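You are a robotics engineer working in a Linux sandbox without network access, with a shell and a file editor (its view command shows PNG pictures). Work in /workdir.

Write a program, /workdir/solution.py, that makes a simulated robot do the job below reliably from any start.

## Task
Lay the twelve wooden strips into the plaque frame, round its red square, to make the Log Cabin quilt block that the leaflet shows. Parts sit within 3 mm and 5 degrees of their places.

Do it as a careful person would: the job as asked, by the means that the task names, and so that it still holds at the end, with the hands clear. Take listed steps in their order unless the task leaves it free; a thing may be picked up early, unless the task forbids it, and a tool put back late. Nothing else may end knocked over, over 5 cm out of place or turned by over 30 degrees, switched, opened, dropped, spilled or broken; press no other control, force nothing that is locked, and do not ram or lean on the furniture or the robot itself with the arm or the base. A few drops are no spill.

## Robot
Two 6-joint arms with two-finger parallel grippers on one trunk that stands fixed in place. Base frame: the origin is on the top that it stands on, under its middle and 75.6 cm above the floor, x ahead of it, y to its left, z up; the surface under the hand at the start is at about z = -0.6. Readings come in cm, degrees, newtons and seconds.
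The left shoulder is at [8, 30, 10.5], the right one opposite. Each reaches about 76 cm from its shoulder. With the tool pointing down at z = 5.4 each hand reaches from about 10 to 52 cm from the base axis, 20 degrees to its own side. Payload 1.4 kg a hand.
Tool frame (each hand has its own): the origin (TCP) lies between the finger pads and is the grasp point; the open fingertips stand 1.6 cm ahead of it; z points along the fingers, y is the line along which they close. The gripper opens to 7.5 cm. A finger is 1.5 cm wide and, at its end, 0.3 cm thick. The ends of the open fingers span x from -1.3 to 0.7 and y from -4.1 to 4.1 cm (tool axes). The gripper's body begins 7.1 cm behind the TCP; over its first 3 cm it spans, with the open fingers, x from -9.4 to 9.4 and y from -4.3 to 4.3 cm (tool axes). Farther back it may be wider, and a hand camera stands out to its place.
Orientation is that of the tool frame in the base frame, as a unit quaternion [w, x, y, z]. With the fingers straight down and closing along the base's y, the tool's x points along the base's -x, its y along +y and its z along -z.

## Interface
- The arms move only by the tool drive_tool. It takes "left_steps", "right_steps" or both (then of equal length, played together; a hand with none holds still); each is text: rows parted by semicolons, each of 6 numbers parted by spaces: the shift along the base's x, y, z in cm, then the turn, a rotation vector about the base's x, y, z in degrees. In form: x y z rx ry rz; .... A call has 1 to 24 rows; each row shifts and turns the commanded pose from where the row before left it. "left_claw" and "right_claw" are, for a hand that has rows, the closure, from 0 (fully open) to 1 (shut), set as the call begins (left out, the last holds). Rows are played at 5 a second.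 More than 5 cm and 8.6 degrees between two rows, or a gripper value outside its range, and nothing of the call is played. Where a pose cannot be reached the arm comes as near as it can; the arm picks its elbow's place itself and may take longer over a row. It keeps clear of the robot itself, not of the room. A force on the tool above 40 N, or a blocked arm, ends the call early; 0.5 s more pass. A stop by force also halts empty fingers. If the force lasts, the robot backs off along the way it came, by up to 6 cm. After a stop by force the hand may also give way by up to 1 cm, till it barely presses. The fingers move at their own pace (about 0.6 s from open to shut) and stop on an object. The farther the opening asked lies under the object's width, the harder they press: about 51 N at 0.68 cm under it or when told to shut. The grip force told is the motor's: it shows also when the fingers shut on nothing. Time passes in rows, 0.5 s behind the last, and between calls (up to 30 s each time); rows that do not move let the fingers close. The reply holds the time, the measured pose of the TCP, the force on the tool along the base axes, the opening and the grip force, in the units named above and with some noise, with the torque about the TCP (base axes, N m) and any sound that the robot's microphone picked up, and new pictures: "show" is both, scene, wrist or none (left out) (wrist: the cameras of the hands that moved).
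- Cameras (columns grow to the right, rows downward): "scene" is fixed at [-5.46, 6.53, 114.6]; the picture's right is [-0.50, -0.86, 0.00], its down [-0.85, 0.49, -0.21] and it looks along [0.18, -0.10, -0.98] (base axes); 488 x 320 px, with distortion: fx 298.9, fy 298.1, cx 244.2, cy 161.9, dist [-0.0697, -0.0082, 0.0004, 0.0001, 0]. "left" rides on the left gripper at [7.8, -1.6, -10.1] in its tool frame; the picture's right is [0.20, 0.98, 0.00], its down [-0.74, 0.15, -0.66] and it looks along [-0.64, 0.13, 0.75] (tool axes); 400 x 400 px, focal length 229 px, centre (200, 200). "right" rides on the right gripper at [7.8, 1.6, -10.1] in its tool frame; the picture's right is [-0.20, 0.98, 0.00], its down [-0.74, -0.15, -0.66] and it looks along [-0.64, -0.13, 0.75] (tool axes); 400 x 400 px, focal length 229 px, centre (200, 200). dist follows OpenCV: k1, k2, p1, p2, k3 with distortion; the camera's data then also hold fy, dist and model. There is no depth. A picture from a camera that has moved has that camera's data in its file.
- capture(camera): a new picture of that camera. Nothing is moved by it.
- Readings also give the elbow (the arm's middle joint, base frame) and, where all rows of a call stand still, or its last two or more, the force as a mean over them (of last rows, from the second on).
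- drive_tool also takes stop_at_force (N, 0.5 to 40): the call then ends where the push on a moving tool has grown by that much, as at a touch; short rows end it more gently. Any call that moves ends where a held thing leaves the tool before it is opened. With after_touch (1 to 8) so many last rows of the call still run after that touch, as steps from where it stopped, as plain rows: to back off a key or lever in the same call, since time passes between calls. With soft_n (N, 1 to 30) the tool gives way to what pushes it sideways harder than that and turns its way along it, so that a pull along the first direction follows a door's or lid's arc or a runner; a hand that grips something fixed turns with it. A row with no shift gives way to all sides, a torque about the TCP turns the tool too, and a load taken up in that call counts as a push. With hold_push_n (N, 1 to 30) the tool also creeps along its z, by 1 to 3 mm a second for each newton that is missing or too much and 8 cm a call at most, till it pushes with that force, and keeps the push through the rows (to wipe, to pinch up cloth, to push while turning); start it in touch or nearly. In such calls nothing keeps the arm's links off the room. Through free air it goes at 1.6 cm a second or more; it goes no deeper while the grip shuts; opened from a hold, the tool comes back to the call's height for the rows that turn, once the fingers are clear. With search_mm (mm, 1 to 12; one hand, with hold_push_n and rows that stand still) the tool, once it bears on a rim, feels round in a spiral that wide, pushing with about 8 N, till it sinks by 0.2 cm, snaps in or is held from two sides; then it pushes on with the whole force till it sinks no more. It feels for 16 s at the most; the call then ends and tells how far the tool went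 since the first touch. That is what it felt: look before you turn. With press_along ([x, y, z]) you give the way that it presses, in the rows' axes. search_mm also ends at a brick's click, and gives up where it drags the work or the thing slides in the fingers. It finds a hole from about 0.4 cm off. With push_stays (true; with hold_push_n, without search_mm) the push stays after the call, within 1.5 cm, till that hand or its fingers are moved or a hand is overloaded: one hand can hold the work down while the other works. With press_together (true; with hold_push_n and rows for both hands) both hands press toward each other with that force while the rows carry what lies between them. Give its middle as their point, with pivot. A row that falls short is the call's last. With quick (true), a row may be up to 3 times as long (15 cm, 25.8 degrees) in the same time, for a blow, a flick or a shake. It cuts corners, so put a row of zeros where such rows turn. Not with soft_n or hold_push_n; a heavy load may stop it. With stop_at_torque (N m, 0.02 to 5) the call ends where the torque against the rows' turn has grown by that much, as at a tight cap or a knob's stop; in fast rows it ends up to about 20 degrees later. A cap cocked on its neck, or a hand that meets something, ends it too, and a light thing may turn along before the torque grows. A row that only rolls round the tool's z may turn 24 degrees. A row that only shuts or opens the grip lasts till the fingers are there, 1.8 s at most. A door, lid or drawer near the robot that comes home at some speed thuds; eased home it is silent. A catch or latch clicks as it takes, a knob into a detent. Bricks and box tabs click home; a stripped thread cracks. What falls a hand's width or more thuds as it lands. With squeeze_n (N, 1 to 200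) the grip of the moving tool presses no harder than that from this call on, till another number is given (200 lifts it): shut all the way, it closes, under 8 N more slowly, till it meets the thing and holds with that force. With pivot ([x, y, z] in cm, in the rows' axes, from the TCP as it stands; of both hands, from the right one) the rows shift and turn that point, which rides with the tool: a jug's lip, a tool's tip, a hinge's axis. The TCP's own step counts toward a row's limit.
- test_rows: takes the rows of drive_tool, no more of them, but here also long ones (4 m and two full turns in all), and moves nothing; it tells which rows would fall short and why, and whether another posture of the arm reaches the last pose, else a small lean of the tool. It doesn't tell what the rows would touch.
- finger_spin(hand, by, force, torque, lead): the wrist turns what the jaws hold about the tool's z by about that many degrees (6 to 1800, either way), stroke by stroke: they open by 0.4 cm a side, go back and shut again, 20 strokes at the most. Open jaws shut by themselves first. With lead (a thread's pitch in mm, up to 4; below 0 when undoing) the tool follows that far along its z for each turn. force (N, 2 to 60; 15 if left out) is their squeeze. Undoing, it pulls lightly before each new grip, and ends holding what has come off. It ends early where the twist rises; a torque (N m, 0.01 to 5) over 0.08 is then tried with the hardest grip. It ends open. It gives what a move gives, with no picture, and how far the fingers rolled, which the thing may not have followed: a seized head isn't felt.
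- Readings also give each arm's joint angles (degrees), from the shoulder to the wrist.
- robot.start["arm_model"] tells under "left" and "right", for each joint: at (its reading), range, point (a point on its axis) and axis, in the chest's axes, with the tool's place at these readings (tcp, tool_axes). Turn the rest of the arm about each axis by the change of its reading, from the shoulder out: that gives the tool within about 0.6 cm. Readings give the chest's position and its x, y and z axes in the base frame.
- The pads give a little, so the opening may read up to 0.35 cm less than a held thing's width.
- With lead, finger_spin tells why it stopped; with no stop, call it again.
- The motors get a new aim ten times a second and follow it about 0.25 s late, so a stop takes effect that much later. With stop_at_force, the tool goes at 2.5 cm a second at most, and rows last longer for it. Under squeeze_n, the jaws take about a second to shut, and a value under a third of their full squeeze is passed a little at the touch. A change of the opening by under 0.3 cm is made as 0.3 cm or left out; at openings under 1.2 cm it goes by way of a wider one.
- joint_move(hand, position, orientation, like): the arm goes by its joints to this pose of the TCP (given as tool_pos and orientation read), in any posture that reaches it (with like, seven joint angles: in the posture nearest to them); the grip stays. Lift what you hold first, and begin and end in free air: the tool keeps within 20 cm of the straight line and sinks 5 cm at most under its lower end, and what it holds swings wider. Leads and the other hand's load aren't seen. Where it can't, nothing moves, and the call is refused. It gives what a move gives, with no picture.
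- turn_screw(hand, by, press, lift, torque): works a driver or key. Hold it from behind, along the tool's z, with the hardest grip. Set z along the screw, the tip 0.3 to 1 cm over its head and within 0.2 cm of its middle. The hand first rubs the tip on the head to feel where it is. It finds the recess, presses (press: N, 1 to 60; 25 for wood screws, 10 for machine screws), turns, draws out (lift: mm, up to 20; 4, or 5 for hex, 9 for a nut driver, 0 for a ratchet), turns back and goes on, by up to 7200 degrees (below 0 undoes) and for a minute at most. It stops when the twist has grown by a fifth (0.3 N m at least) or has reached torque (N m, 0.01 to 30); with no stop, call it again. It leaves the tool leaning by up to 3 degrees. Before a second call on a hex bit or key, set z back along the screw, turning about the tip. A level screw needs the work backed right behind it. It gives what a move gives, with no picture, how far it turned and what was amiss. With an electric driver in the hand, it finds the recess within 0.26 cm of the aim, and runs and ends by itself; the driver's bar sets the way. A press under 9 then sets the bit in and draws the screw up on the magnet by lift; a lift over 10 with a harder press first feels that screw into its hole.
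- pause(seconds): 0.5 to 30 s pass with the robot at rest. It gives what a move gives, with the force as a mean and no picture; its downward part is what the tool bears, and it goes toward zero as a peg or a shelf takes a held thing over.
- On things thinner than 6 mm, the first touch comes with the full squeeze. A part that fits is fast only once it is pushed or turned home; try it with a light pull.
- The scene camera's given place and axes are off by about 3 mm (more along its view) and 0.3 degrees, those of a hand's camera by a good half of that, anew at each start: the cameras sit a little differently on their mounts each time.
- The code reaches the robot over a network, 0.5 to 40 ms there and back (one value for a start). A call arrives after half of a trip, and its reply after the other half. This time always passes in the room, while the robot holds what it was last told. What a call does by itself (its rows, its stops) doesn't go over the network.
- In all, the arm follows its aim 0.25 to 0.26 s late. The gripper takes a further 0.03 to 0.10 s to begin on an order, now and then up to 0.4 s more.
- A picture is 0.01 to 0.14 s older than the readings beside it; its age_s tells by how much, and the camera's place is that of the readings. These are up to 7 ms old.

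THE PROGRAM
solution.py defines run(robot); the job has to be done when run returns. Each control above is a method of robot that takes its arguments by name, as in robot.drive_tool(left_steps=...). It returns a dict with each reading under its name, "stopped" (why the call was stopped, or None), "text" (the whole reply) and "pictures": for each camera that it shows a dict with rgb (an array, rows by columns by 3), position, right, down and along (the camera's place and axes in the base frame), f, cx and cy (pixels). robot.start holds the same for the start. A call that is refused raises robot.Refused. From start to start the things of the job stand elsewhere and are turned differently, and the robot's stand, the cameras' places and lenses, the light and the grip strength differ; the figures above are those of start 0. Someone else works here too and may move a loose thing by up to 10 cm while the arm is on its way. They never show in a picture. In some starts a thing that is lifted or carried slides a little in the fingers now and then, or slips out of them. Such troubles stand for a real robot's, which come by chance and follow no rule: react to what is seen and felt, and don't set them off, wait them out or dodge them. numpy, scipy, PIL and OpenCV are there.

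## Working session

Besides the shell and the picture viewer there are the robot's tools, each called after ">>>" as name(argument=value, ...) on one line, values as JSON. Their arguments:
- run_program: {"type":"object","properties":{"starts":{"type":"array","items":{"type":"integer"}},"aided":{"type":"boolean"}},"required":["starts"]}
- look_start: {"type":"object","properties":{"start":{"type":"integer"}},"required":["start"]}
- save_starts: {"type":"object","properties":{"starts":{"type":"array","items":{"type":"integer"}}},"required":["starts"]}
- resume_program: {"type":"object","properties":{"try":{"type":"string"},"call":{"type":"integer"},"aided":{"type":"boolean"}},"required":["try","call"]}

Start 0 reads:
time_s: 0.0
left_tool_pos: [39.64, 29.64, 10.99]
left_orientation: [-0.013, 0.0, 1.0, -0.002]
left_wrist_force: [0.4, 0.1, -0.6]
left_torque: [0.01, -0.01, -0.02]
left_finger_gap: 7.49
left_grasp_force: 0.1
left_joint angles: [0.4, 25.8, 0.0, 76.6, 79.1, 89.7, 0.4]
left_elbow: [19.52, 29.89, 34.3]
right_tool_pos: [25.01, -48.6, 11.7]
right_orientation: [-0.004, 0.001, 1.0, -0.004]
right_wrist_force: [0.6, 0.2, 0.1]
right_torque: [0.0, 0.01, 0.0]
right_finger_gap: 7.49
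right_grasp_force: 0.1
right_joint angles: [-38.1, 6.0, 0.0, 100.2, 74.0, 90.7, -38.0]
right_elbow: [9.79, -32.89, 36.81]
chest position: [0.02, 0.01, 10.5]
chest axes: [[1.0, 0.0, 0.0], [0.0, 1.0, 0.0], [0.0, 0.0, 1.0]]
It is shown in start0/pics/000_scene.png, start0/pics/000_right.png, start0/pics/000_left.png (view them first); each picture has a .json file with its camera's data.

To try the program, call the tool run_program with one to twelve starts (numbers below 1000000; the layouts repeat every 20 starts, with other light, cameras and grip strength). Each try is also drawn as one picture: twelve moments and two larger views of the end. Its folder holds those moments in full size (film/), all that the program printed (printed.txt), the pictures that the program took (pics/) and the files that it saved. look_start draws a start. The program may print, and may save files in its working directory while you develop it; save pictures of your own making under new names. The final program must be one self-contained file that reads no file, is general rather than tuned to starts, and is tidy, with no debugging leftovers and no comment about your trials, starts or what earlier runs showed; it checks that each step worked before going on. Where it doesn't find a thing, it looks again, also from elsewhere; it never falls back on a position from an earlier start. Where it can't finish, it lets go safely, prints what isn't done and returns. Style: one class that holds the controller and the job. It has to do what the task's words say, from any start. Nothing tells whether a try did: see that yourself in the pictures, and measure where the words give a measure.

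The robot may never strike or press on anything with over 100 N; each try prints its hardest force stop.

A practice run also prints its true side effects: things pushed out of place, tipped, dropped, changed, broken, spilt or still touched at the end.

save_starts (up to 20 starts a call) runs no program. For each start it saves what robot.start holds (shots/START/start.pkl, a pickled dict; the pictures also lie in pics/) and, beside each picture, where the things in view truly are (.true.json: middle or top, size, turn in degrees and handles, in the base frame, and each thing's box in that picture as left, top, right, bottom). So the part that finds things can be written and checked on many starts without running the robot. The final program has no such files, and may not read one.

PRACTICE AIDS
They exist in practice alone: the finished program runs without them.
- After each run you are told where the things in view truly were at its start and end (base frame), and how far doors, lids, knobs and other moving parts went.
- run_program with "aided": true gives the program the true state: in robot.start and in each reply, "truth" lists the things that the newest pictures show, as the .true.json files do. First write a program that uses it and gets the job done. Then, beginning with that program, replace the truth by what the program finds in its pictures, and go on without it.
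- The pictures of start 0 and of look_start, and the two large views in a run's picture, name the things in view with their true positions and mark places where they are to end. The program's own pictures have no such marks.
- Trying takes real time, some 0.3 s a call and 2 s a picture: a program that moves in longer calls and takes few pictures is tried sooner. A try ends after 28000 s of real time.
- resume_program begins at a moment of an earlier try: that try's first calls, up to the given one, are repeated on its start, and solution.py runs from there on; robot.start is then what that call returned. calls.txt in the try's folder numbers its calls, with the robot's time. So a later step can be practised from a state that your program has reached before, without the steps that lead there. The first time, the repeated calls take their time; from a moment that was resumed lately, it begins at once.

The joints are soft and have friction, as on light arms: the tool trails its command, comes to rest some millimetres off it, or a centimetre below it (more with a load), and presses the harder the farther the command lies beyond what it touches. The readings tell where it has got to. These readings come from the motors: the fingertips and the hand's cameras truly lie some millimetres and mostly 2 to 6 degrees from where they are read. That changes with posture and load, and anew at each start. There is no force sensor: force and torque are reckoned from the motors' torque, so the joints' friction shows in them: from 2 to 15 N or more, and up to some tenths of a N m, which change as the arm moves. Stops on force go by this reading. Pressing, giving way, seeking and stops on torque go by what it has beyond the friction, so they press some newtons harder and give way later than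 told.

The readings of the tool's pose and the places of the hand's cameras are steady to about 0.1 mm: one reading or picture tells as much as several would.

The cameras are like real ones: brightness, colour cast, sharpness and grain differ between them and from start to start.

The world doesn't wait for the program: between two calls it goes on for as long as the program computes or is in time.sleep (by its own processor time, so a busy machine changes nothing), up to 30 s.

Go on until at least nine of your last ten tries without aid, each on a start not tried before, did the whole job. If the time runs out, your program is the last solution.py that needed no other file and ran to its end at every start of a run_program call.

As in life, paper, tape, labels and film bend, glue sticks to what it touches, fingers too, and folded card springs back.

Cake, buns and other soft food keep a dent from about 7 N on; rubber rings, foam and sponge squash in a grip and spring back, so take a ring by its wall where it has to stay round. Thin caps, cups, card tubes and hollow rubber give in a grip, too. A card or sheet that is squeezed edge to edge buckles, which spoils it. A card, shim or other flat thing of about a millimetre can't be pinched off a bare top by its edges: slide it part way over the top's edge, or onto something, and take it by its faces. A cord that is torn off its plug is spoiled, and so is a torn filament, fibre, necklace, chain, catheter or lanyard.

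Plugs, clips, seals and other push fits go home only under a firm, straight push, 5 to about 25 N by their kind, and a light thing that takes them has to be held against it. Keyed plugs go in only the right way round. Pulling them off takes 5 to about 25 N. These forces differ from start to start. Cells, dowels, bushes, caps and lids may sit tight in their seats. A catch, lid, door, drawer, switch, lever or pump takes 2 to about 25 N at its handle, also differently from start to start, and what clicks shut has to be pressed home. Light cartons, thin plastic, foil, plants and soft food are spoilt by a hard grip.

```bash
cd /workdir; ls -laR . | head -50; cat start0/pics/*.json; nproc; free -g; python3 -V
```

```text
.:
total 16
drwxr-xr-x  4 agent agent 4096 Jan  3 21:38 .
drwxr-xr-x 22 root  root  4096 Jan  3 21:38 ..
drwxr-xr-x  2 agent agent 4096 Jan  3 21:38 pics
drwxr-xr-x  3 agent agent 4096 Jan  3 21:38 start0

./pics:
total 8
drwxr-xr-x 2 agent agent 4096 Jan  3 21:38 .
drwxr-xr-x 4 agent agent 4096 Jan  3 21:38 ..

./start0:
total 12
drwxr-xr-x 3 agent agent 4096 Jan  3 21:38 .
drwxr-xr-x 4 agent agent 4096 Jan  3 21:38 ..
drwxr-xr-x 2 agent agent 4096 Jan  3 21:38 pics

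./start0/pics:
total 736
drwxr-xr-x 2 agent agent   4096 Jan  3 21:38 .
drwxr-xr-x 3 agent agent   4096 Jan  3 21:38 ..
-rw-r--r-- 1 agent agent    194 Jan  1  1970 000_left.json
-rw-r--r-- 1 agent agent 252072 Jan  1  1970 000_left.png
-rw-r--r-- 1 agent agent    197 Jan  1  1970 000_right.json
-rw-r--r-- 1 agent agent 231011 Jan  1  1970 000_right.png
-rw-r--r-- 1 agent agent    273 Jan  1  1970 000_scene.json
-rw-r--r-- 1 agent agent 241772 Jan  1  1970 000_scene.png
{"position": [32.17, 28.15, 21.32], "right": [-0.1999, 0.9798, 0.0011], "down": [0.7571, 0.1538, 0.6349], "along": [0.622, 0.1277, -0.7726], "f": 228.8, "cx": 200.0, "cy": 200.0, "age_s": 0.053}{"position": [17.32, -46.95, 21.77], "right": [0.2074, 0.9783, -0.0096], "down": [0.7449, -0.1516, 0.6498], "along": [0.6342, -0.142, -0.7601], "f": 228.8, "cx": 200.0, "cy": 200.0, "age_s": 0.046}{"position": [-5.46, 6.53, 114.6], "right": [-0.5037, -0.8639, 0.0], "down": [-0.8455, 0.493, -0.2051], "along": [0.1771, -0.1033, -0.9788], "f": 298.9, "cx": 244.2, "cy": 161.9, "fy": 298.1, "dist": [-0.0697, -0.0082, 0.0004, 0.0001, 0], "model": "radial", "age_s": 0.034}2
               total        used        free      shared  buff/cache   available
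Mem:               3           0           3           0           0           3
Swap:              0           0           0
Python 3.13.15
```

View /workdir/start0/pics/000_scene.png

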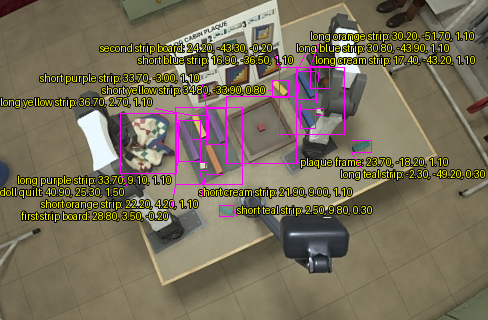

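View /workdir/start0/pics/000_right.png

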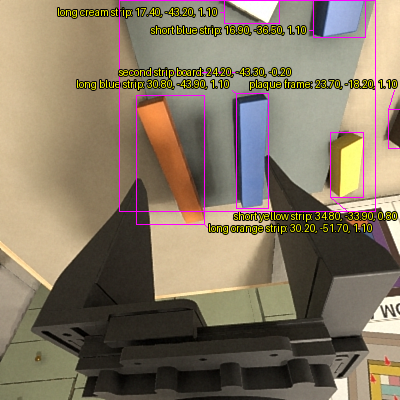

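View /workdir/start0/pics/000_left.png

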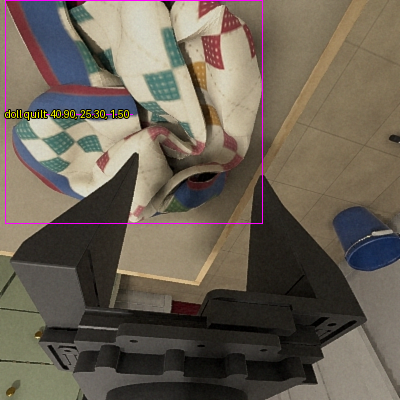

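>>> save_starts(starts=[0,1,2,3,4,5,6,7,8,9,10,11,12,13,14,15,16,17,18,19])

```text
shots/0: start.pkl, pics/000_scene.true.json, pics/000_right.true.json, pics/000_left.true.json
shots/1: start.pkl, pics/000_scene.true.json, pics/000_right.true.json, pics/000_left.true.json
shots/2: start.pkl, pics/000_scene.true.json, pics/000_right.true.json, pics/000_left.true.json
shots/3: start.pkl, pics/000_scene.true.json, pics/000_right.true.json, pics/000_left.true.json
shots/4: start.pkl, pics/000_scene.true.json, pics/000_right.true.json, pics/000_left.true.json
shots/5: start.pkl, pics/000_scene.true.json, pics/000_right.true.json, pics/000_left.true.json
shots/6: start.pkl, pics/000_scene.true.json, pics/000_right.true.json, pics/000_left.true.json
shots/7: start.pkl, pics/000_scene.true.json, pics/000_right.true.json, pics/000_left.true.json
shots/8: start.pkl, pics/000_scene.true.json, pics/000_right.true.json, pics/000_left.true.json
shots/9: start.pkl, pics/000_scene.true.json, pics/000_right.true.json, pics/000_left.true.json
shots/10: start.pkl, pics/000_scene.true.json, pics/000_right.true.json, pics/000_left.true.json
shots/11: start.pkl, pics/000_scene.true.json, pics/000_right.true.json, pics/000_left.true.json
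shots/12: start.pkl, pics/000_scene.true.json, pics/000_right.true.json, pics/000_left.true.json
shots/13: start.pkl, pics/000_scene.true.json, pics/000_right.true.json, pics/000_left.true.json
shots/14: start.pkl, pics/000_scene.true.json, pics/000_right.true.json, pics/000_left.true.json
shots/15: start.pkl, pics/000_scene.true.json, pics/000_right.true.json, pics/000_left.true.json
shots/16: start.pkl, pics/000_scene.true.json, pics/000_right.true.json, pics/000_left.true.json
shots/17: start.pkl, pics/000_scene.true.json, pics/000_right.true.json, pics/000_left.true.json
shots/18: start.pkl, pics/000_scene.true.json, pics/000_right.true.json, pics/000_left.true.json
shots/19: start.pkl, pics/000_scene.true.json, pics/000_right.true.json, pics/000_left.true.json
```

>>> look_start(start=1)

```text
time_s: 0.0
left_tool_pos: [39.65, 29.63, 10.92]
left_orientation: [-0.014, 0.0, 1.0, -0.003]
left_wrist_force: [-0.3, -0.9, 0.7]
left_torque: [0.01, 0.02, -0.02]
left_finger_gap: 7.5
left_grasp_force: 0.1
left_joint angles: [0.4, 25.8, 0.0, 76.7, 79.1, 89.7, 0.4]
left_elbow: [19.51, 29.89, 34.3]
right_tool_pos: [39.78, -29.7, 11.73]
right_orientation: [-0.019, 0.0, 1.0, 0.002]
right_wrist_force: [-0.4, -0.8, 0.1]
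right_torque: [0.0, -0.04, -0.05]
right_finger_gap: 7.5
right_grasp_force: 0.0
right_joint angles: [0.4, 26.8, 0.0, 73.6, 81.8, 89.8, 0.4]
right_elbow: [19.92, -29.89, 34.11]
chest position: [-0.01, 0.0, 10.5]
chest axes: [[1.0, 0.0, 0.0], [0.0, 1.0, 0.0], [0.0, 0.0, 1.0]]
pictures: runs/002_start1/pics/000_scene.png, runs/002_start1/pics/000_right.png, runs/002_start1/pics/000_left.png
```

```bash
cd /workdir; ls shots/0 shots/0/pics; cat shots/0/pics/000_scene.true.json; echo; cat shots/0/pics/000_right.true.json; python3 -c "
import pickle
d=pickle.load(open('shots/0/start.pkl','rb'))
for k,v in d.items():
    if k!='pictures': print(k,repr(v))
    else:
        for c,p in v.items(): print(c,{a:(b if a!='rgb' else b.shape) for a,b in p.items()})
"; pip list 2>/dev/null
```

```text
shots/0:
pics
start.pkl

shots/0/pics:
000_left.json
000_left.png
000_left.true.json
000_right.json
000_right.png
000_right.true.json
000_scene.json
000_scene.png
000_scene.true.json
{"time_s": 0.0, "things": [{"name": "plaque frame", "centre": [23.7, -18.2, 1.1], "size": [20.8, 20.8, 3.3], "yaw": -94.0, "tilt": 0, "foot_top_z": [-0.6, 2.7], "box": [226, 96, 296, 163]}, {"name": "short cream strip", "centre": [21.9, 9.0, 1.1], "size": [2.4, 2.4, 1.7], "yaw": -21.0, "tilt": 0, "foot_top_z": [0.2, 1.9], "box": [199, 162, 207, 170]}, {"name": "long cream strip", "centre": [17.4, -43.2, 1.1], "size": [4.8, 2.4, 1.7], "yaw": -126.0, "tilt": 0, "foot_top_z": [0.2, 1.9], "box": [315, 108, 323, 115]}, {"name": "short teal strip", "centre": [2.5, 9.8, 0.3], "size": [4.8, 2.4, 1.7], "yaw": 32.0, "tilt": 0, "foot_top_z": [-0.6, 1.1], "box": [219, 205, 233, 216]}, {"name": "long teal strip", "centre": [-2.3, -49.2, 0.3], "size": [7.3, 2.4, 1.7], "yaw": 83.0, "tilt": 0, "foot_top_z": [-0.6, 1.1], "box":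 [351, 140, 371, 152]}, {"name": "short yellow strip", "centre": [34.8, -33.9, 0.8], "size": [7.3, 2.4, 1.7], "yaw": -171.0, "tilt": 15, "foot_top_z": [-0.6, 2.1], "box": [272, 80, 288, 97]}, {"name": "long yellow strip", "centre": [36.7, 2.7, 1.1], "size": [9.8, 2.4, 1.7], "yaw": -6.0, "tilt": 0, "foot_top_z": [0.2, 1.9], "box": [191, 115, 208, 139]}, {"name": "short blue strip", "centre": [16.9, -36.5, 1.1], "size": [9.8, 2.4, 1.7], "yaw": -6.0, "tilt": 0, "foot_top_z": [0.2, 1.9], "box": [300, 109, 315, 128]}, {"name": "long blue strip", "centre": [30.8, -43.9, 1.1], "size": [12.2, 2.4, 1.7], "yaw": -6.0, "tilt": 0, "foot_top_z": [0.2, 1.9], "box": [296, 71, 315, 99]}, {"name": "short orange strip", "centre": [22.2, 4.2, 1.1], "size": [12.2, 2.4, 1.7], "yaw": -6.0, "tilt": 0, "foot_top_z": [0.2, 1.9], "box": [205, 144, 223, 174]}, {"name": "long orange strip", "centre": [30.2, -51.7, 1.1], "size": [14.6, 2.4, 1.7], "yaw": 0.0, "tilt": 0, "foot_top_z": [0.2, 1.9], "box": [310, 66, 329, 88]}, {"name": "short purple strip", "centre": [33.7, -3.0, 1.1], "size": [14.6, 2.4, 1.7], "yaw": -6.0, "tilt": 0, "foot_top_z": [0.2, 1.9], "box": [206, 108, 225, 144]}, {"name": "long purple strip", "centre": [33.7, 9.1, 1.1], "size": [17.1, 2.4, 1.7], "yaw": -6.0, "tilt": 0, "foot_top_z": [0.2, 1.9], "box": [178, 120, 200, 161]}, {"name": "doll quilt", "centre": [40.9, 25.3, 1.5], "corners": [[50.7, 14.8, 0.4], [49.9, 32.1, -0.5], [32.2, 31.6, 2.0], [30.9, 16.7, 0.7]], "top_z": 5.7, "own_corners": [[38.6, 29.2, -0.5], [30.9, 16.7, 0.7], [46.0, 15.9, -0.5], [43.3, 34.0, 0.0]], "lies_open": 0.28, "box": [120, 113, 176, 173]}, {"name": "second strip board", "centre": [24.2, -43.3, -0.2], "size": [18.0, 27.0, 0.8], "yaw": -96.0, "tilt": 0, "foot_top_z": [-0.6, 0.2], "box": [279, 67, 344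, 134]}, {"name": "first strip board", "centre": [28.8, 3.5, -0.2], "size": [18.0, 27.0, 0.8], "yaw": -96.0, "tilt": 0, "foot_top_z": [-0.6, 0.2], "box": [175, 107, 242, 184]}]}
{"time_s": 0.0, "things": [{"name": "plaque frame", "centre": [23.7, -18.2, 1.1], "size": [20.8, 20.8, 3.3], "yaw": -94.0, "tilt": 0, "foot_top_z": [-0.6, 2.7], "box": [388, 109, 400, 148]}, {"name": "short cream strip", "centre": [21.9, 9.0, 1.1], "size": [2.4, 2.4, 1.7], "yaw": -21.0, "tilt": 0, "foot_top_z": [0.2, 1.9]}, {"name": "long cream strip", "centre": [17.4, -43.2, 1.1], "size": [4.8, 2.4, 1.7], "yaw": -126.0, "tilt": 0, "foot_top_z": [0.2, 1.9], "box": [224, 0, 279, 23]}, {"name": "short teal strip", "centre": [2.5, 9.8, 0.3], "size": [4.8, 2.4, 1.7], "yaw": 32.0, "tilt": 0, "foot_top_z": [-0.6, 1.1]}, {"name": "long teal strip", "centre": [-2.3, -49.2, 0.3], "size": [7.3, 2.4, 1.7], "yaw": 83.0, "tilt": 0, "foot_top_z": [-0.6, 1.1]}, {"name": "short yellow strip", "centre": [34.8, -33.9, 0.8], "size": [7.3, 2.4, 1.7], "yaw": -171.0, "tilt": 15, "foot_top_z": [-0.6, 2.1], "box": [330, 132, 363, 197]}, {"name": "long yellow strip", "centre": [36.7, 2.7, 1.1], "size": [9.8, 2.4, 1.7], "yaw": -6.0, "tilt": 0, "foot_top_z": [0.2, 1.9]}, {"name": "short blue strip", "centre": [16.9, -36.5, 1.1], "size": [9.8, 2.4, 1.7], "yaw": -6.0, "tilt": 0, "foot_top_z": [0.2, 1.9], "box": [313, 0, 365, 37]}, {"name": "long blue strip", "centre": [30.8, -43.9, 1.1], "size": [12.2, 2.4, 1.7], "yaw": -6.0, "tilt": 0, "foot_top_z": [0.2, 1.9], "box": [236, 93, 268, 208]}, {"name": "short orange strip", "centre": [22.2, 4.2, 1.1], "size": [12.2, 2.4, 1.7], "yaw": -6.0, "tilt": 0, "foot_top_z": [0.2, 1.9]}, {"name": "long orange strip", "centre": [30.2, -51.7, 1.1], "size": [14.6, 2.4, 1.7], "yaw": 0.0, "tilt":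 0, "foot_top_z": [0.2, 1.9], "box": [136, 95, 204, 224]}, {"name": "short purple strip", "centre": [33.7, -3.0, 1.1], "size": [14.6, 2.4, 1.7], "yaw": -6.0, "tilt": 0, "foot_top_z": [0.2, 1.9]}, {"name": "long purple strip", "centre": [33.7, 9.1, 1.1], "size": [17.1, 2.4, 1.7], "yaw": -6.0, "tilt": 0, "foot_top_z": [0.2, 1.9]}, {"name": "doll quilt", "centre": [40.9, 25.3, 1.5], "corners": [[50.7, 14.8, 0.4], [49.9, 32.1, -0.5], [32.2, 31.6, 2.0], [30.9, 16.7, 0.7]], "top_z": 5.7, "own_corners": [[38.6, 29.2, -0.5], [30.9, 16.7, 0.7], [46.0, 15.9, -0.5], [43.3, 34.0, 0.0]], "lies_open": 0.28}, {"name": "second strip board", "centre": [24.2, -43.3, -0.2], "size": [18.0, 27.0, 0.8], "yaw": -96.0, "tilt": 0, "foot_top_z": [-0.6, 0.2], "box": [119, 0, 375, 211]}, {"name": "first strip board", "centre": [28.8, 3.5, -0.2], "size": [18.0, 27.0, 0.8], "yaw": -96.0, "tilt": 0, "foot_top_z": [-0.6, 0.2]}]}stopped None
text 'time_s: 0.0\nleft_tool_pos: [39.64, 29.64, 10.99]\nleft_orientation: [-0.013, 0.0, 1.0, -0.002]\nleft_wrist_force: [0.4, 0.1, -0.6]\nleft_torque: [0.01, -0.01, -0.02]\nleft_finger_gap: 7.49\nleft_grasp_force: 0.1\nleft_joint angles: [0.4, 25.8, 0.0, 76.6, 79.1, 89.7, 0.4]\nleft_elbow: [19.52, 29.89, 34.3]\nright_tool_pos: [25.01, -48.6, 11.7]\nright_orientation: [-0.004, 0.001, 1.0, -0.004]\nright_wrist_force: [0.6, 0.2, 0.1]\nright_torque: [0.0, 0.01, 0.0]\nright_finger_gap: 7.49\nright_grasp_force: 0.1\nright_joint angles: [-38.1, 6.0, 0.0, 100.2, 74.0, 90.7, -38.0]\nright_elbow: [9.79, -32.89, 36.81]\nchest position: [0.02, 0.01, 10.5]\nchest axes: [[1.0, 0.0, 0.0], [0.0, 1.0, 0.0], [0.0, 0.0, 1.0]]'
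time_s 0.0
left_tool_pos [39.64, 29.64, 10.99]
left_orientation [-0.013, 0.0, 1.0, -0.002]
left_wrist_force [0.4, 0.1, -0.6]
left_torque [0.01, -0.01, -0.02]
left_finger_gap 7.49
left_grasp_force 0.1
left_joint angles [0.4, 25.8, 0.0, 76.6, 79.1, 89.7, 0.4]
left_elbow [19.52, 29.89, 34.3]
right_tool_pos [25.01, -48.6, 11.7]
right_orientation [-0.004, 0.001, 1.0, -0.004]
right_wrist_force [0.6, 0.2, 0.1]
right_torque [0.0, 0.01, 0.0]
right_finger_gap 7.49
right_grasp_force 0.1
right_joint angles [-38.1, 6.0, 0.0, 100.2, 74.0, 90.7, -38.0]
right_elbow [9.79, -32.89, 36.81]
chest position [0.02, 0.01, 10.5]
chest axes [[1.0, 0.0, 0.0], [0.0, 1.0, 0.0], [0.0, 0.0, 1.0]]
scene {'position': array([ -5.46,   6.53, 114.6 ]), 'right': array([-0.5037, -0.8639,  0.    ]), 'down': array([-0.8455,  0.493 , -0.2051]), 'along': array([ 0.1771, -0.1033, -0.9788]), 'f': 298.9, 'cx': 244.2, 'cy': 161.9, 'fy': 298.1, 'dist': array([-0.0697, -0.0082,  0.0004,  0.0001,  0.    ]), 'model': 'radial', 'age_s': 0.034, 'rgb': (320, 488, 3)}
right {'position': array([ 17.32, -46.95,  21.77]), 'right': array([ 0.2074,  0.9783, -0.0096]), 'down': array([ 0.7449, -0.1516,  0.6498]), 'along': array([ 0.6342, -0.142 , -0.7601]), 'f': 228.8, 'cx': 200.0, 'cy': 200.0, 'age_s': 0.046, 'rgb': (400, 400, 3)}
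left {'position': array([32.17, 28.15, 21.32]), 'right': array([-0.1999,  0.9798,  0.0011]), 'down': array([0.7571, 0.1538, 0.6349]), 'along': array([ 0.622 ,  0.1277, -0.7726]), 'f': 228.8, 'cx': 200.0, 'cy': 200.0, 'age_s': 0.053, 'rgb': (400, 400, 3)}
arm_model {'left': {'at': [0.41, 25.79, 0.0, 76.6, 79.14, 89.74, 0.37], 'range': [[-148.0, 173.0], [-88.0, 118.0], [0.0, 0.0], [2.0, 175.0], [-88.0, 88.0], [2.0, 178.0], [-118.0, 118.0]], 'point': [[6.0, 30.0, -4.09], [8.0, 29.98, 0.0], [8.0, 29.98, 0.0], [19.48, 29.9, 23.77], [44.7, 29.72, 24.38], [48.45, 29.7, 16.88], [44.41, 29.71, 13.45]], 'axis': [[0.0, 0.0, -1.0], [0.0072, 1.0, 0.0], [0.0, 0.0, 0.0], [0.0072, 1.0, 0.0], [0.0072, 1.0, 0.0], [0.9996, -0.0072, -0.0266], [0.0267, 0.0043, 0.9996]], 'slides': [False, False, False, False, False, False, False], 'tcp': [39.66, 29.65, 0.47], 'tool_axes': [[-0.9996, 0.0007, 0.0267], [0.0006, 1.0, -0.0043], [-0.0267, -0.0043, -0.9996]]}, 'right': {'at': [-38.12, 6.02, 0.0, 100.17, 73.96, 90.67, -37.97], 'range': [[-148.0, 173.0], [-88.0, 118.0], [0.0, 0.0], [2.0, 175.0], [-88.0, 88.0], [2.0, 178.0], [-118.0, 118.0]], 'point': [[6.0, -30.0, -4.09], [7.58, -31.23, 0.0], [7.58, -31.23, 0.0], [9.75, -32.94, 26.26], [29.58, -48.5, 25.19], [32.67, -50.93, 17.78], [29.53, -48.52, 14.26]], 'axis': [[0.0, 0.0, 1.0], [0.6173, 0.7868, 0.0], [0.0, 0.0, 0.0], [0.6173, 0.7868, 0.0], [0.6173, 0.7868, 0.0], [-0.7868, 0.6173, 0.0026], [-0.0092, -0.0076, -0.9999]], 'slides': [False, False, False, False, False, False, False], 'tcp': [25.01, -48.6, 1.2], 'tool_axes': [[-1.0, 0.0026, 0.0092], [0.0025, 1.0, -0.0076], [-0.0092, -0.0076, -0.9999]]}}
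```

View /workdir/runs/002_start1/pics/000_scene.png

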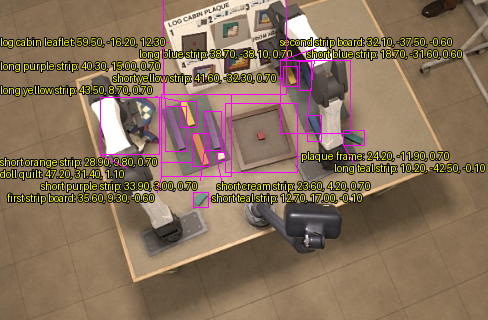

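```bash
cd /workdir; mkdir -p v; cat > tab.py <<'E'
import json,pickle,numpy as np
for s in range(20):
    t=json.load(open(f'shots/{s}/pics/000_scene.true.json'))['things']
    d=pickle.load(open(f'shots/{s}/start.pkl','rb'))
    print('==',s,d['left_tool_pos'],d['right_tool_pos'],d['pictures']['scene']['position'],d['pictures']['scene']['f'],d['pictures']['scene']['rgb'].shape,d['pictures']['left']['f'],d['chest position'])
    for o in t:
        print('   ',o['name'],o['centre'],o.get('size'),o.get('yaw'),o.get('tilt'),o.get('foot_top_z'))
E
python3 tab.py | head -150
python3 -c "
import pickle,cv2
for s in range(20):
    d=pickle.load(open(f'shots/{s}/start.pkl','rb'))
    im=d['pictures']['scene']['rgb']
    cv2.imwrite(f'v/s{s}.png',cv2.resize(im[...,::-1],None,fx=3,fy=3,interpolation=cv2.INTER_CUBIC))
"
```

```text
== 0 [39.64, 29.64, 10.99] [25.01, -48.6, 11.7] [ -5.46   6.53 114.6 ] 298.9 (320, 488, 3) 228.8 [0.02, 0.01, 10.5]
    plaque frame [23.7, -18.2, 1.1] [20.8, 20.8, 3.3] -94.0 0 [-0.6, 2.7]
    short cream strip [21.9, 9.0, 1.1] [2.4, 2.4, 1.7] -21.0 0 [0.2, 1.9]
    long cream strip [17.4, -43.2, 1.1] [4.8, 2.4, 1.7] -126.0 0 [0.2, 1.9]
    short teal strip [2.5, 9.8, 0.3] [4.8, 2.4, 1.7] 32.0 0 [-0.6, 1.1]
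    long teal strip [-2.3, -49.2, 0.3] [7.3, 2.4, 1.7] 83.0 0 [-0.6, 1.1]
    short yellow strip [34.8, -33.9, 0.8] [7.3, 2.4, 1.7] -171.0 15 [-0.6, 2.1]
    long yellow strip [36.7, 2.7, 1.1] [9.8, 2.4, 1.7] -6.0 0 [0.2, 1.9]
    short blue strip [16.9, -36.5, 1.1] [9.8, 2.4, 1.7] -6.0 0 [0.2, 1.9]
    long blue strip [30.8, -43.9, 1.1] [12.2, 2.4, 1.7] -6.0 0 [0.2, 1.9]
    short orange strip [22.2, 4.2, 1.1] [12.2, 2.4, 1.7] -6.0 0 [0.2, 1.9]
    long orange strip [30.2, -51.7, 1.1] [14.6, 2.4, 1.7] 0.0 0 [0.2, 1.9]
    short purple strip [33.7, -3.0, 1.1] [14.6, 2.4, 1.7] -6.0 0 [0.2, 1.9]
    long purple strip [33.7, 9.1, 1.1] [17.1, 2.4, 1.7] -6.0 0 [0.2, 1.9]
    doll quilt [40.9, 25.3, 1.5] None None None None
    second strip board [24.2, -43.3, -0.2] [18.0, 27.0, 0.8] -96.0 0 [-0.6, 0.2]
    first strip board [28.8, 3.5, -0.2] [18.0, 27.0, 0.8] -96.0 0 [-0.6, 0.2]
== 1 [39.65, 29.63, 10.92] [39.78, -29.7, 11.73] [-14.77  12.87 140.61] 407.7 (320, 488, 3) 228.8 [-0.01, 0.0, 10.5]
    plaque frame [24.2, -11.9, 0.7] [20.8, 20.8, 3.3] -9.0 0 [-1.0, 2.3]
    short cream strip [23.6, 4.2, 0.7] [2.4, 2.4, 1.7] -4.0 0 [-0.2, 1.5]
    short teal strip [12.7, 17.0, -0.1] [4.8, 2.4, 1.7] 116.0 0 [-1.0, 0.7]
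    long teal strip [10.2, -42.5, -0.1] [7.3, 2.4, 1.7] 38.0 0 [-1.0, 0.7]
    short yellow strip [41.6, -32.3, 0.7] [7.3, 2.4, 1.7] -4.0 0 [-0.2, 1.5]
    long yellow strip [43.5, 8.7, 0.7] [9.8, 2.4, 1.7] -4.0 0 [-0.2, 1.5]
    short blue strip [18.7, -31.6, 0.6] [9.8, 2.4, 1.7] 0.0 9 [-1.0, 2.3]
    long blue strip [38.7, -38.1, 0.7] [12.2, 2.4, 1.7] -4.0 0 [-0.2, 1.5]
    short orange strip [28.9, 9.8, 0.7] [12.2, 2.4, 1.7] -4.0 0 [-0.2, 1.5]
    long orange strip [37.1, -43.9, 0.7] [14.6, 2.4, 1.7] -4.0 0 [-0.2, 1.5]
    short purple strip [33.9, 3.0, 0.7] [14.6, 2.4, 1.7] 172.0 0 [-0.2, 1.5]
    long purple strip [40.3, 15.0, 0.7] [17.1, 2.4, 1.7] -4.0 0 [-0.2, 1.5]
    doll quilt [47.2, 31.4, 1.1] None None None None
    second strip board [32.1, -37.5, -0.6] [18.0, 27.0, 0.8] -94.0 0 [-1.0, -0.2]
    log cabin leaflet [59.5, -16.2, 12.3] [42.0, 19.3, 26.5] -93.0 0 [-1.0, 25.5]
    first strip board [35.6, 9.3, -0.6] [18.0, 27.0, 0.8] -94.0 0 [-1.0, -0.2]
== 2 [39.94, 29.68, 11.61] [39.8, -29.71, 11.72] [-65.33  55.03  84.16] 407.7 (320, 488, 3) 228.8 [-0.0, 0.0, 10.49]
    plaque frame [34.0, -15.3, 1.5] [20.8, 20.8, 3.3] -84.0 0 [-0.2, 3.1]
    short cream strip [29.5, 2.3, 1.5] [2.4, 2.4, 1.7] -135.0 0 [0.6, 2.3]
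    long cream strip [27.8, -41.8, 1.5] [4.8, 2.4, 1.7] 119.0 0 [0.6, 2.3]
    short teal strip [14.1, 18.9, 0.7] [4.8, 2.4, 1.7] 104.0 0 [-0.2, 1.5]
    short yellow strip [47.3, -32.5, 1.5] [7.3, 2.4, 1.7] 13.0 0 [0.6, 2.3]
    long yellow strip [41.9, 8.1, 1.5] [9.8, 2.4, 1.7] 7.0 0 [0.6, 2.3]
    short blue strip [35.4, -30.4, 1.1] [9.8, 2.4, 1.7] -163.0 23 [-0.2, 2.3]
    long blue strip [46.2, -38.9, 1.5] [12.2, 2.4, 1.7] 13.0 0 [0.6, 2.3]
    short orange strip [27.4, 6.3, 1.5] [12.2, 2.4, 1.7] 7.0 0 [0.6, 2.3]
    long orange strip [43.7, -50.5, 1.3] [14.6, 2.4, 1.7] 46.0 7 [-0.2, 2.7]
    short purple strip [40.2, 1.8, 1.5] [14.6, 2.4, 1.7] 7.0 0 [0.6, 2.3]
    long purple strip [40.7, 12.9, 1.5] [17.1, 2.4, 1.7] -180.0 0 [0.6, 2.3]
    doll quilt [41.0, 31.1, 1.9] None None None None
    second strip board [39.6, -40.3, 0.2] [18.0, 27.0, 0.8] -77.0 0 [-0.2, 0.6]
    first strip board [34.0, 7.1, 0.2] [18.0, 27.0, 0.8] -83.0 0 [-0.2, 0.6]
    log cabin leaflet [62.2, -13.1, 13.1] [42.0, 19.3, 26.5] -83.0 0 [-0.2, 26.4]
== 3 [39.57, 29.66, 11.0] [39.72, -29.68, 11.81] [  4.85  14.81 107.18] 327.6 (320, 488, 3) 228.8 [-0.02, 0.0, 10.52]
    plaque frame [27.0, -16.0, 0.7] [20.8, 20.8, 3.3] 179.0 0 [-0.9, 2.4]
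    short cream strip [22.6, -0.8, 0.7] [2.4, 2.4, 1.7] -102.0 0 [-0.1, 1.6]
    long cream strip [18.8, -37.5, 0.7] [4.8, 2.4, 1.7] -4.0 0 [-0.1, 1.6]
    short teal strip [20.3, 17.7, 0.3] [4.8, 2.4, 1.7] 168.0 22 [-1.0, 1.5]
    long teal strip [17.8, -47.4, 0.7] [7.3, 2.4, 1.7] 11.0 0 [-0.1, 1.6]
    short yellow strip [38.7, -36.4, 0.7] [7.3, 2.4, 1.7] -6.0 0 [-0.1, 1.6]
    long yellow strip [40.7, 5.2, 0.7] [9.8, 2.4, 1.7] -5.0 0 [-0.1, 1.6]
    short blue strip [27.6, -34.0, 0.7] [9.8, 2.4, 1.7] 133.0 0 [-0.1, 1.6]
    long blue strip [35.6, -42.1, 0.7] [12.2, 2.4, 1.7] -6.0 0 [-0.1, 1.6]
    short orange strip [20.7, 7.1, 0.7] [12.2, 2.4, 1.7] 169.0 0 [-0.1, 1.6]
    long orange strip [33.8, -47.9, 0.7] [14.6, 2.4, 1.7] -6.0 0 [-0.1, 1.6]
    short purple strip [37.7, -0.5, 0.7] [14.6, 2.4, 1.7] -5.0 0 [-0.1, 1.6]
    long purple strip [37.6, 11.5, 0.7] [17.1, 2.4, 1.7] -5.0 0 [-0.1, 1.6]
    doll quilt [44.8, 27.9, 1.2] None None None None
    log cabin leaflet [56.0, -19.8, 12.3] [42.0, 19.3, 26.5] -95.0 0 [-0.9, 25.6]
    second strip board [29.0, -41.3, -0.5] [18.0, 27.0, 0.8] -96.0 0 [-0.9, -0.1]
== 4 [39.67, 29.6, 10.86] [39.77, -29.63, 11.6] [  6.35  20.65 109.07] 292.8 (320, 488, 3) 228.8 [-0.0, 0.0, 10.5]
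    plaque frame [36.9, -12.0, 1.0] [20.8, 20.8, 3.3] -91.0 0 [-0.6, 2.7]
    short cream strip [30.3, 6.4, 1.0] [2.4, 2.4, 1.7] -44.0 0 [0.2, 1.9]
    long cream strip [28.8, -34.4, 1.0] [4.8, 2.4, 1.7] -168.0 0 [0.2, 1.9]
    short teal strip [12.5, 18.9, 0.2] [4.8, 2.4, 1.7] -9.0 0 [-0.6, 1.1]
    short yellow strip [44.2, -32.1, 1.0] [7.3, 2.4, 1.7] -9.0 0 [0.2, 1.9]
    long yellow strip [45.3, 11.8, 1.0] [9.8, 2.4, 1.7] -3.0 0 [0.2, 1.9]
    short blue strip [27.3, -29.3, 1.0] [9.8, 2.4, 1.7] -9.0 0 [0.2, 1.9]
    long blue strip [40.8, -37.6, 1.0] [12.2, 2.4, 1.7] -9.0 0 [0.2, 1.9]
    short orange strip [30.7, 12.6, 1.0] [12.2, 2.4, 1.7] -3.0 0 [0.2, 1.9]
    long orange strip [38.9, -45.3, 1.0] [14.6, 2.4, 1.7] 26.0 0 [0.2, 1.9]
    short purple strip [42.5, 6.0, 1.0] [14.6, 2.4, 1.7] -3.0 0 [0.2, 1.9]
    long purple strip [41.9, 18.0, 1.0] [17.1, 2.4, 1.7] -3.0 0 [0.2, 1.9]
    doll quilt [48.5, 34.6, 1.5] None None None None
    second strip board [34.2, -36.6, -0.2] [18.0, 27.0, 0.8] -99.0 0 [-0.6, 0.2]
    first strip board [37.4, 12.2, -0.2] [18.0, 27.0, 0.8] -93.0 0 [-0.6, 0.2]
    log cabin leaflet [61.5, -12.6, 12.6] [42.0, 19.3, 26.5] -93.0 0 [-0.6, 25.9]
== 5 [39.61, 29.64, 10.96] [39.71, -29.65, 11.65] [  0.53 -19.57 111.68] 376.5 (320, 488, 3) 228.8 [0.0, -0.0, 10.5]
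    plaque frame [37.6, -12.2, 0.9] [20.8, 20.8, 3.3] -87.0 0 [-0.7, 2.6]
    short cream strip [24.6, 3.1, 0.9] [2.4, 2.4, 1.7] 7.0 0 [0.1, 1.8]
    long cream strip [30.6, -37.5, 0.9] [4.8, 2.4, 1.7] 7.0 0 [0.1, 1.8]
    short teal strip [15.5, 10.7, 0.1] [4.8, 2.4, 1.7] 13.0 0 [-0.7, 1.0]
    long teal strip [19.6, -42.9, 0.1] [7.3, 2.4, 1.7] 179.0 0 [-0.7, 1.0]
    short yellow strip [49.3, -29.2, 0.9] [7.3, 2.4, 1.7] 7.0 0 [0.1, 1.8]
    long yellow strip [43.2, 11.3, 0.9] [9.8, 2.4, 1.7] 7.0 0 [0.1, 1.8]
    short blue strip [37.6, -32.3, 0.9] [9.8, 2.4, 1.7] 101.0 0 [0.1, 1.8]
    long blue strip [41.8, -45.4, 0.9] [12.2, 2.4, 1.7] 98.0 8 [-0.7, 2.6]
    short orange strip [28.7, 9.6, 0.9] [12.2, 2.4, 1.7] 7.0 0 [0.1, 1.8]
    long orange strip [49.9, -45.0, 0.9] [14.6, 2.4, 1.7] -49.0 6 [-0.7, 2.5]
    short purple strip [41.5, 5.1, 0.9] [14.6, 2.4, 1.7] 7.0 0 [0.1, 1.8]
    long purple strip [38.9, 16.9, 0.9] [17.1, 2.4, 1.7] 7.0 0 [0.1, 1.8]
    doll quilt [42.5, 34.3, 1.4] None None None None
    second strip board [40.9, -36.3, -0.3] [18.0, 27.0, 0.8] -83.0 0 [-0.7, 0.1]
    first strip board [35.4, 10.4, -0.3] [18.0, 27.0, 0.8] -83.0 0 [-0.7, 0.1]
== 6 [39.68, 29.65, 10.9] [39.71, -29.64, 11.63] [  6.83  18.07 106.11] 307.1 (320, 488, 3) 228.8 [-0.01, -0.01, 10.5]
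    plaque frame [36.5, -10.8, 0.9] [20.8, 20.8, 3.3] -94.0 0 [-0.8, 2.5]
    short cream strip [27.9, 19.2, 0.9] [2.4, 2.4, 1.7] -58.0 0 [0.0, 1.7]
    long cream strip [27.6, -32.5, 0.9] [4.8, 2.4, 1.7] 1.0 0 [0.0, 1.7]
    short teal strip [14.2, 16.5, 0.1] [4.8, 2.4, 1.7] 79.0 0 [-0.8, 0.9]
    long teal strip [22.9, -41.9, 0.6] [7.3, 2.4, 1.7] -125.0 10 [-0.8, 1.9]
    short yellow strip [47.0, -26.2, 0.9] [7.3, 2.4, 1.7] 1.0 0 [0.0, 1.7]
    long yellow strip [44.9, 14.8, 0.9] [9.8, 2.4, 1.7] 1.0 0 [0.0, 1.7]
    short blue strip [29.9, -26.5, 0.9] [9.8, 2.4, 1.7] 1.0 0 [0.0, 1.7]
    long blue strip [44.6, -32.2, 0.9] [12.2, 2.4, 1.7] 1.0 0 [0.0, 1.7]
    short orange strip [30.3, 14.5, 0.9] [12.2, 2.4, 1.7] 1.0 0 [0.0, 1.7]
    long orange strip [40.3, -42.9, 0.7] [14.6, 2.4, 1.7] 35.0 7 [-0.8, 2.1]
    short purple strip [26.0, 5.0, 0.8] [14.6, 2.4, 1.7] 14.0 16 [-0.8, 2.4]
    long purple strip [41.1, 20.7, 0.9] [17.1, 2.4, 1.7] 1.0 0 [0.0, 1.7]
    second strip board [37.9, -32.3, -0.4] [18.0, 27.0, 0.8] -89.0 0 [-0.8, 0.0]
    doll quilt [46.4, 37.8, 1.3] None None None None
    first strip board [37.0, 14.7, -0.4] [18.0, 27.0, 0.8] -89.0 0 [-0.8, 0.0]
== 7 [39.69, 29.66, 11.0] [39.73, -29.68, 11.78] [-26.15  42.92  80.91] 400.0 (320, 488, 3) 228.8 [0.02, 0.02, 10.5]
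    plaque frame [29.7, -22.0, 1.4] [20.8, 20.8, 3.3] -91.0 0 [-0.3, 3.0]
    short cream strip [24.8, -2.8, 1.4] [2.4, 2.4, 1.7] 64.0 0 [0.5, 2.2]
    short teal strip [18.7, 18.0, 0.6] [4.8, 2.4, 1.7] 72.0 0 [-0.3, 1.4]
    long teal strip [20.4, -54.9, 1.3] [7.3, 2.4, 1.7] -109.0 11 [-0.3, 2.8]
    short yellow strip [45.3, -36.9, 1.4] [7.3, 2.4, 1.7] -96.0 0 [0.5, 2.2]
    long yellow strip [41.2, 1.3, 1.4] [9.8, 2.4, 1.7] -1.0 0 [0.5, 2.2]
    short blue strip [26.3, -37.9, 1.4] [9.8, 2.4, 1.7] 146.0 0 [0.5, 2.2]
    long blue strip [39.0, -45.7, 1.4] [12.2, 2.4, 1.7] -1.0 0 [0.5, 2.2]
    short orange strip [26.5, 1.6, 1.4] [12.2, 2.4, 1.7] -1.0 0 [0.5, 2.2]
    long orange strip [36.3, -56.5, 1.2] [14.6, 2.4, 1.7] 117.0 5 [-0.3, 2.7]
    short purple strip [38.6, -4.7, 1.4] [14.6, 2.4, 1.7] -1.0 0 [0.5, 2.2]
    long purple strip [37.6, 7.3, 1.4] [17.1, 2.4, 1.7] -1.0 0 [0.5, 2.2]
    doll quilt [43.6, 24.1, 1.8] None None None None
    log cabin leaflet [58.5, -21.8, 13.0] [42.0, 19.3, 26.5] -91.0 0 [-0.3, 26.3]
    second strip board [32.3, -45.6, 0.1] [18.0, 27.0, 0.8] -91.0 0 [-0.3, 0.5]
    first strip board [33.2, 1.4, 0.1] [18.0, 27.0, 0.8] -91.0 0 [-0.3, 0.5]
== 8 [39.7, 29.66, 10.27] [39.81, -29.62, 11.95] [  -6.47 -103.55   48.59] 407.7 (320, 488, 3) 228.8 [0.01, 0.0, 10.49]
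    plaque frame [31.3, -15.5, 0.8] [20.8, 20.8, 3.3] -88.0 0 [-0.8, 2.5]
    short cream strip [25.5, 0.4, 0.8] [2.4, 2.4, 1.7] 175.0 0 [0.0, 1.7]
    long cream strip [30.1, -44.7, 0.8] [4.8, 2.4, 1.7] 108.0 0 [0.0, 1.7]
    short teal strip [9.4, 15.2, 0.0] [4.8, 2.4, 1.7] 26.0 0 [-0.8, 0.9]
    long teal strip [21.3, -45.6, 0.7] [7.3, 2.4, 1.7] -5.0 11 [-0.8, 2.3]
    short yellow strip [44.2, -32.6, 0.8] [7.3, 2.4, 1.7] 2.0 0 [0.0, 1.7]
    long yellow strip [39.6, 8.9, 0.8] [9.8, 2.4, 1.7] -14.0 0 [0.0, 1.7]
    short blue strip [27.3, -30.5, 0.8] [9.8, 2.4, 1.7] -21.0 0 [0.0, 1.7]
    long blue strip [42.0, -38.6, 0.8] [12.2, 2.4, 1.7] 2.0 0 [0.0, 1.7]
    short orange strip [26.7, 7.8, 0.8] [12.2, 2.4, 1.7] 2.0 0 [0.0, 1.7]
    long orange strip [39.7, -49.9, 0.6] [14.6, 2.4, 1.7] 141.0 6 [-0.8, 2.1]
    short purple strip [39.1, 2.3, 0.8] [14.6, 2.4, 1.7] 2.0 0 [0.0, 1.7]
    long purple strip [37.4, 14.2, 0.8] [17.1, 2.4, 1.7] 2.0 0 [0.0, 1.7]Traceback (most recent call last):
  File "/workdir/tab.py", line 7, in <module>
    print('   ',o['name'],o['centre'],o.get('size'),o.get('yaw'),o.get('tilt'),o.get('foot_top_z'))
    ~~~~~^^^^^^^^^^^^^^^^^^^^^^^^^^^^^^^^^^^^^^^^^^^^^^^^^^^^^^^^^^^^^^^^^^^^^^^^^^^^^^^^^^^^^^^^^^
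BrokenPipeError: [Errno 32] Broken pipe
```

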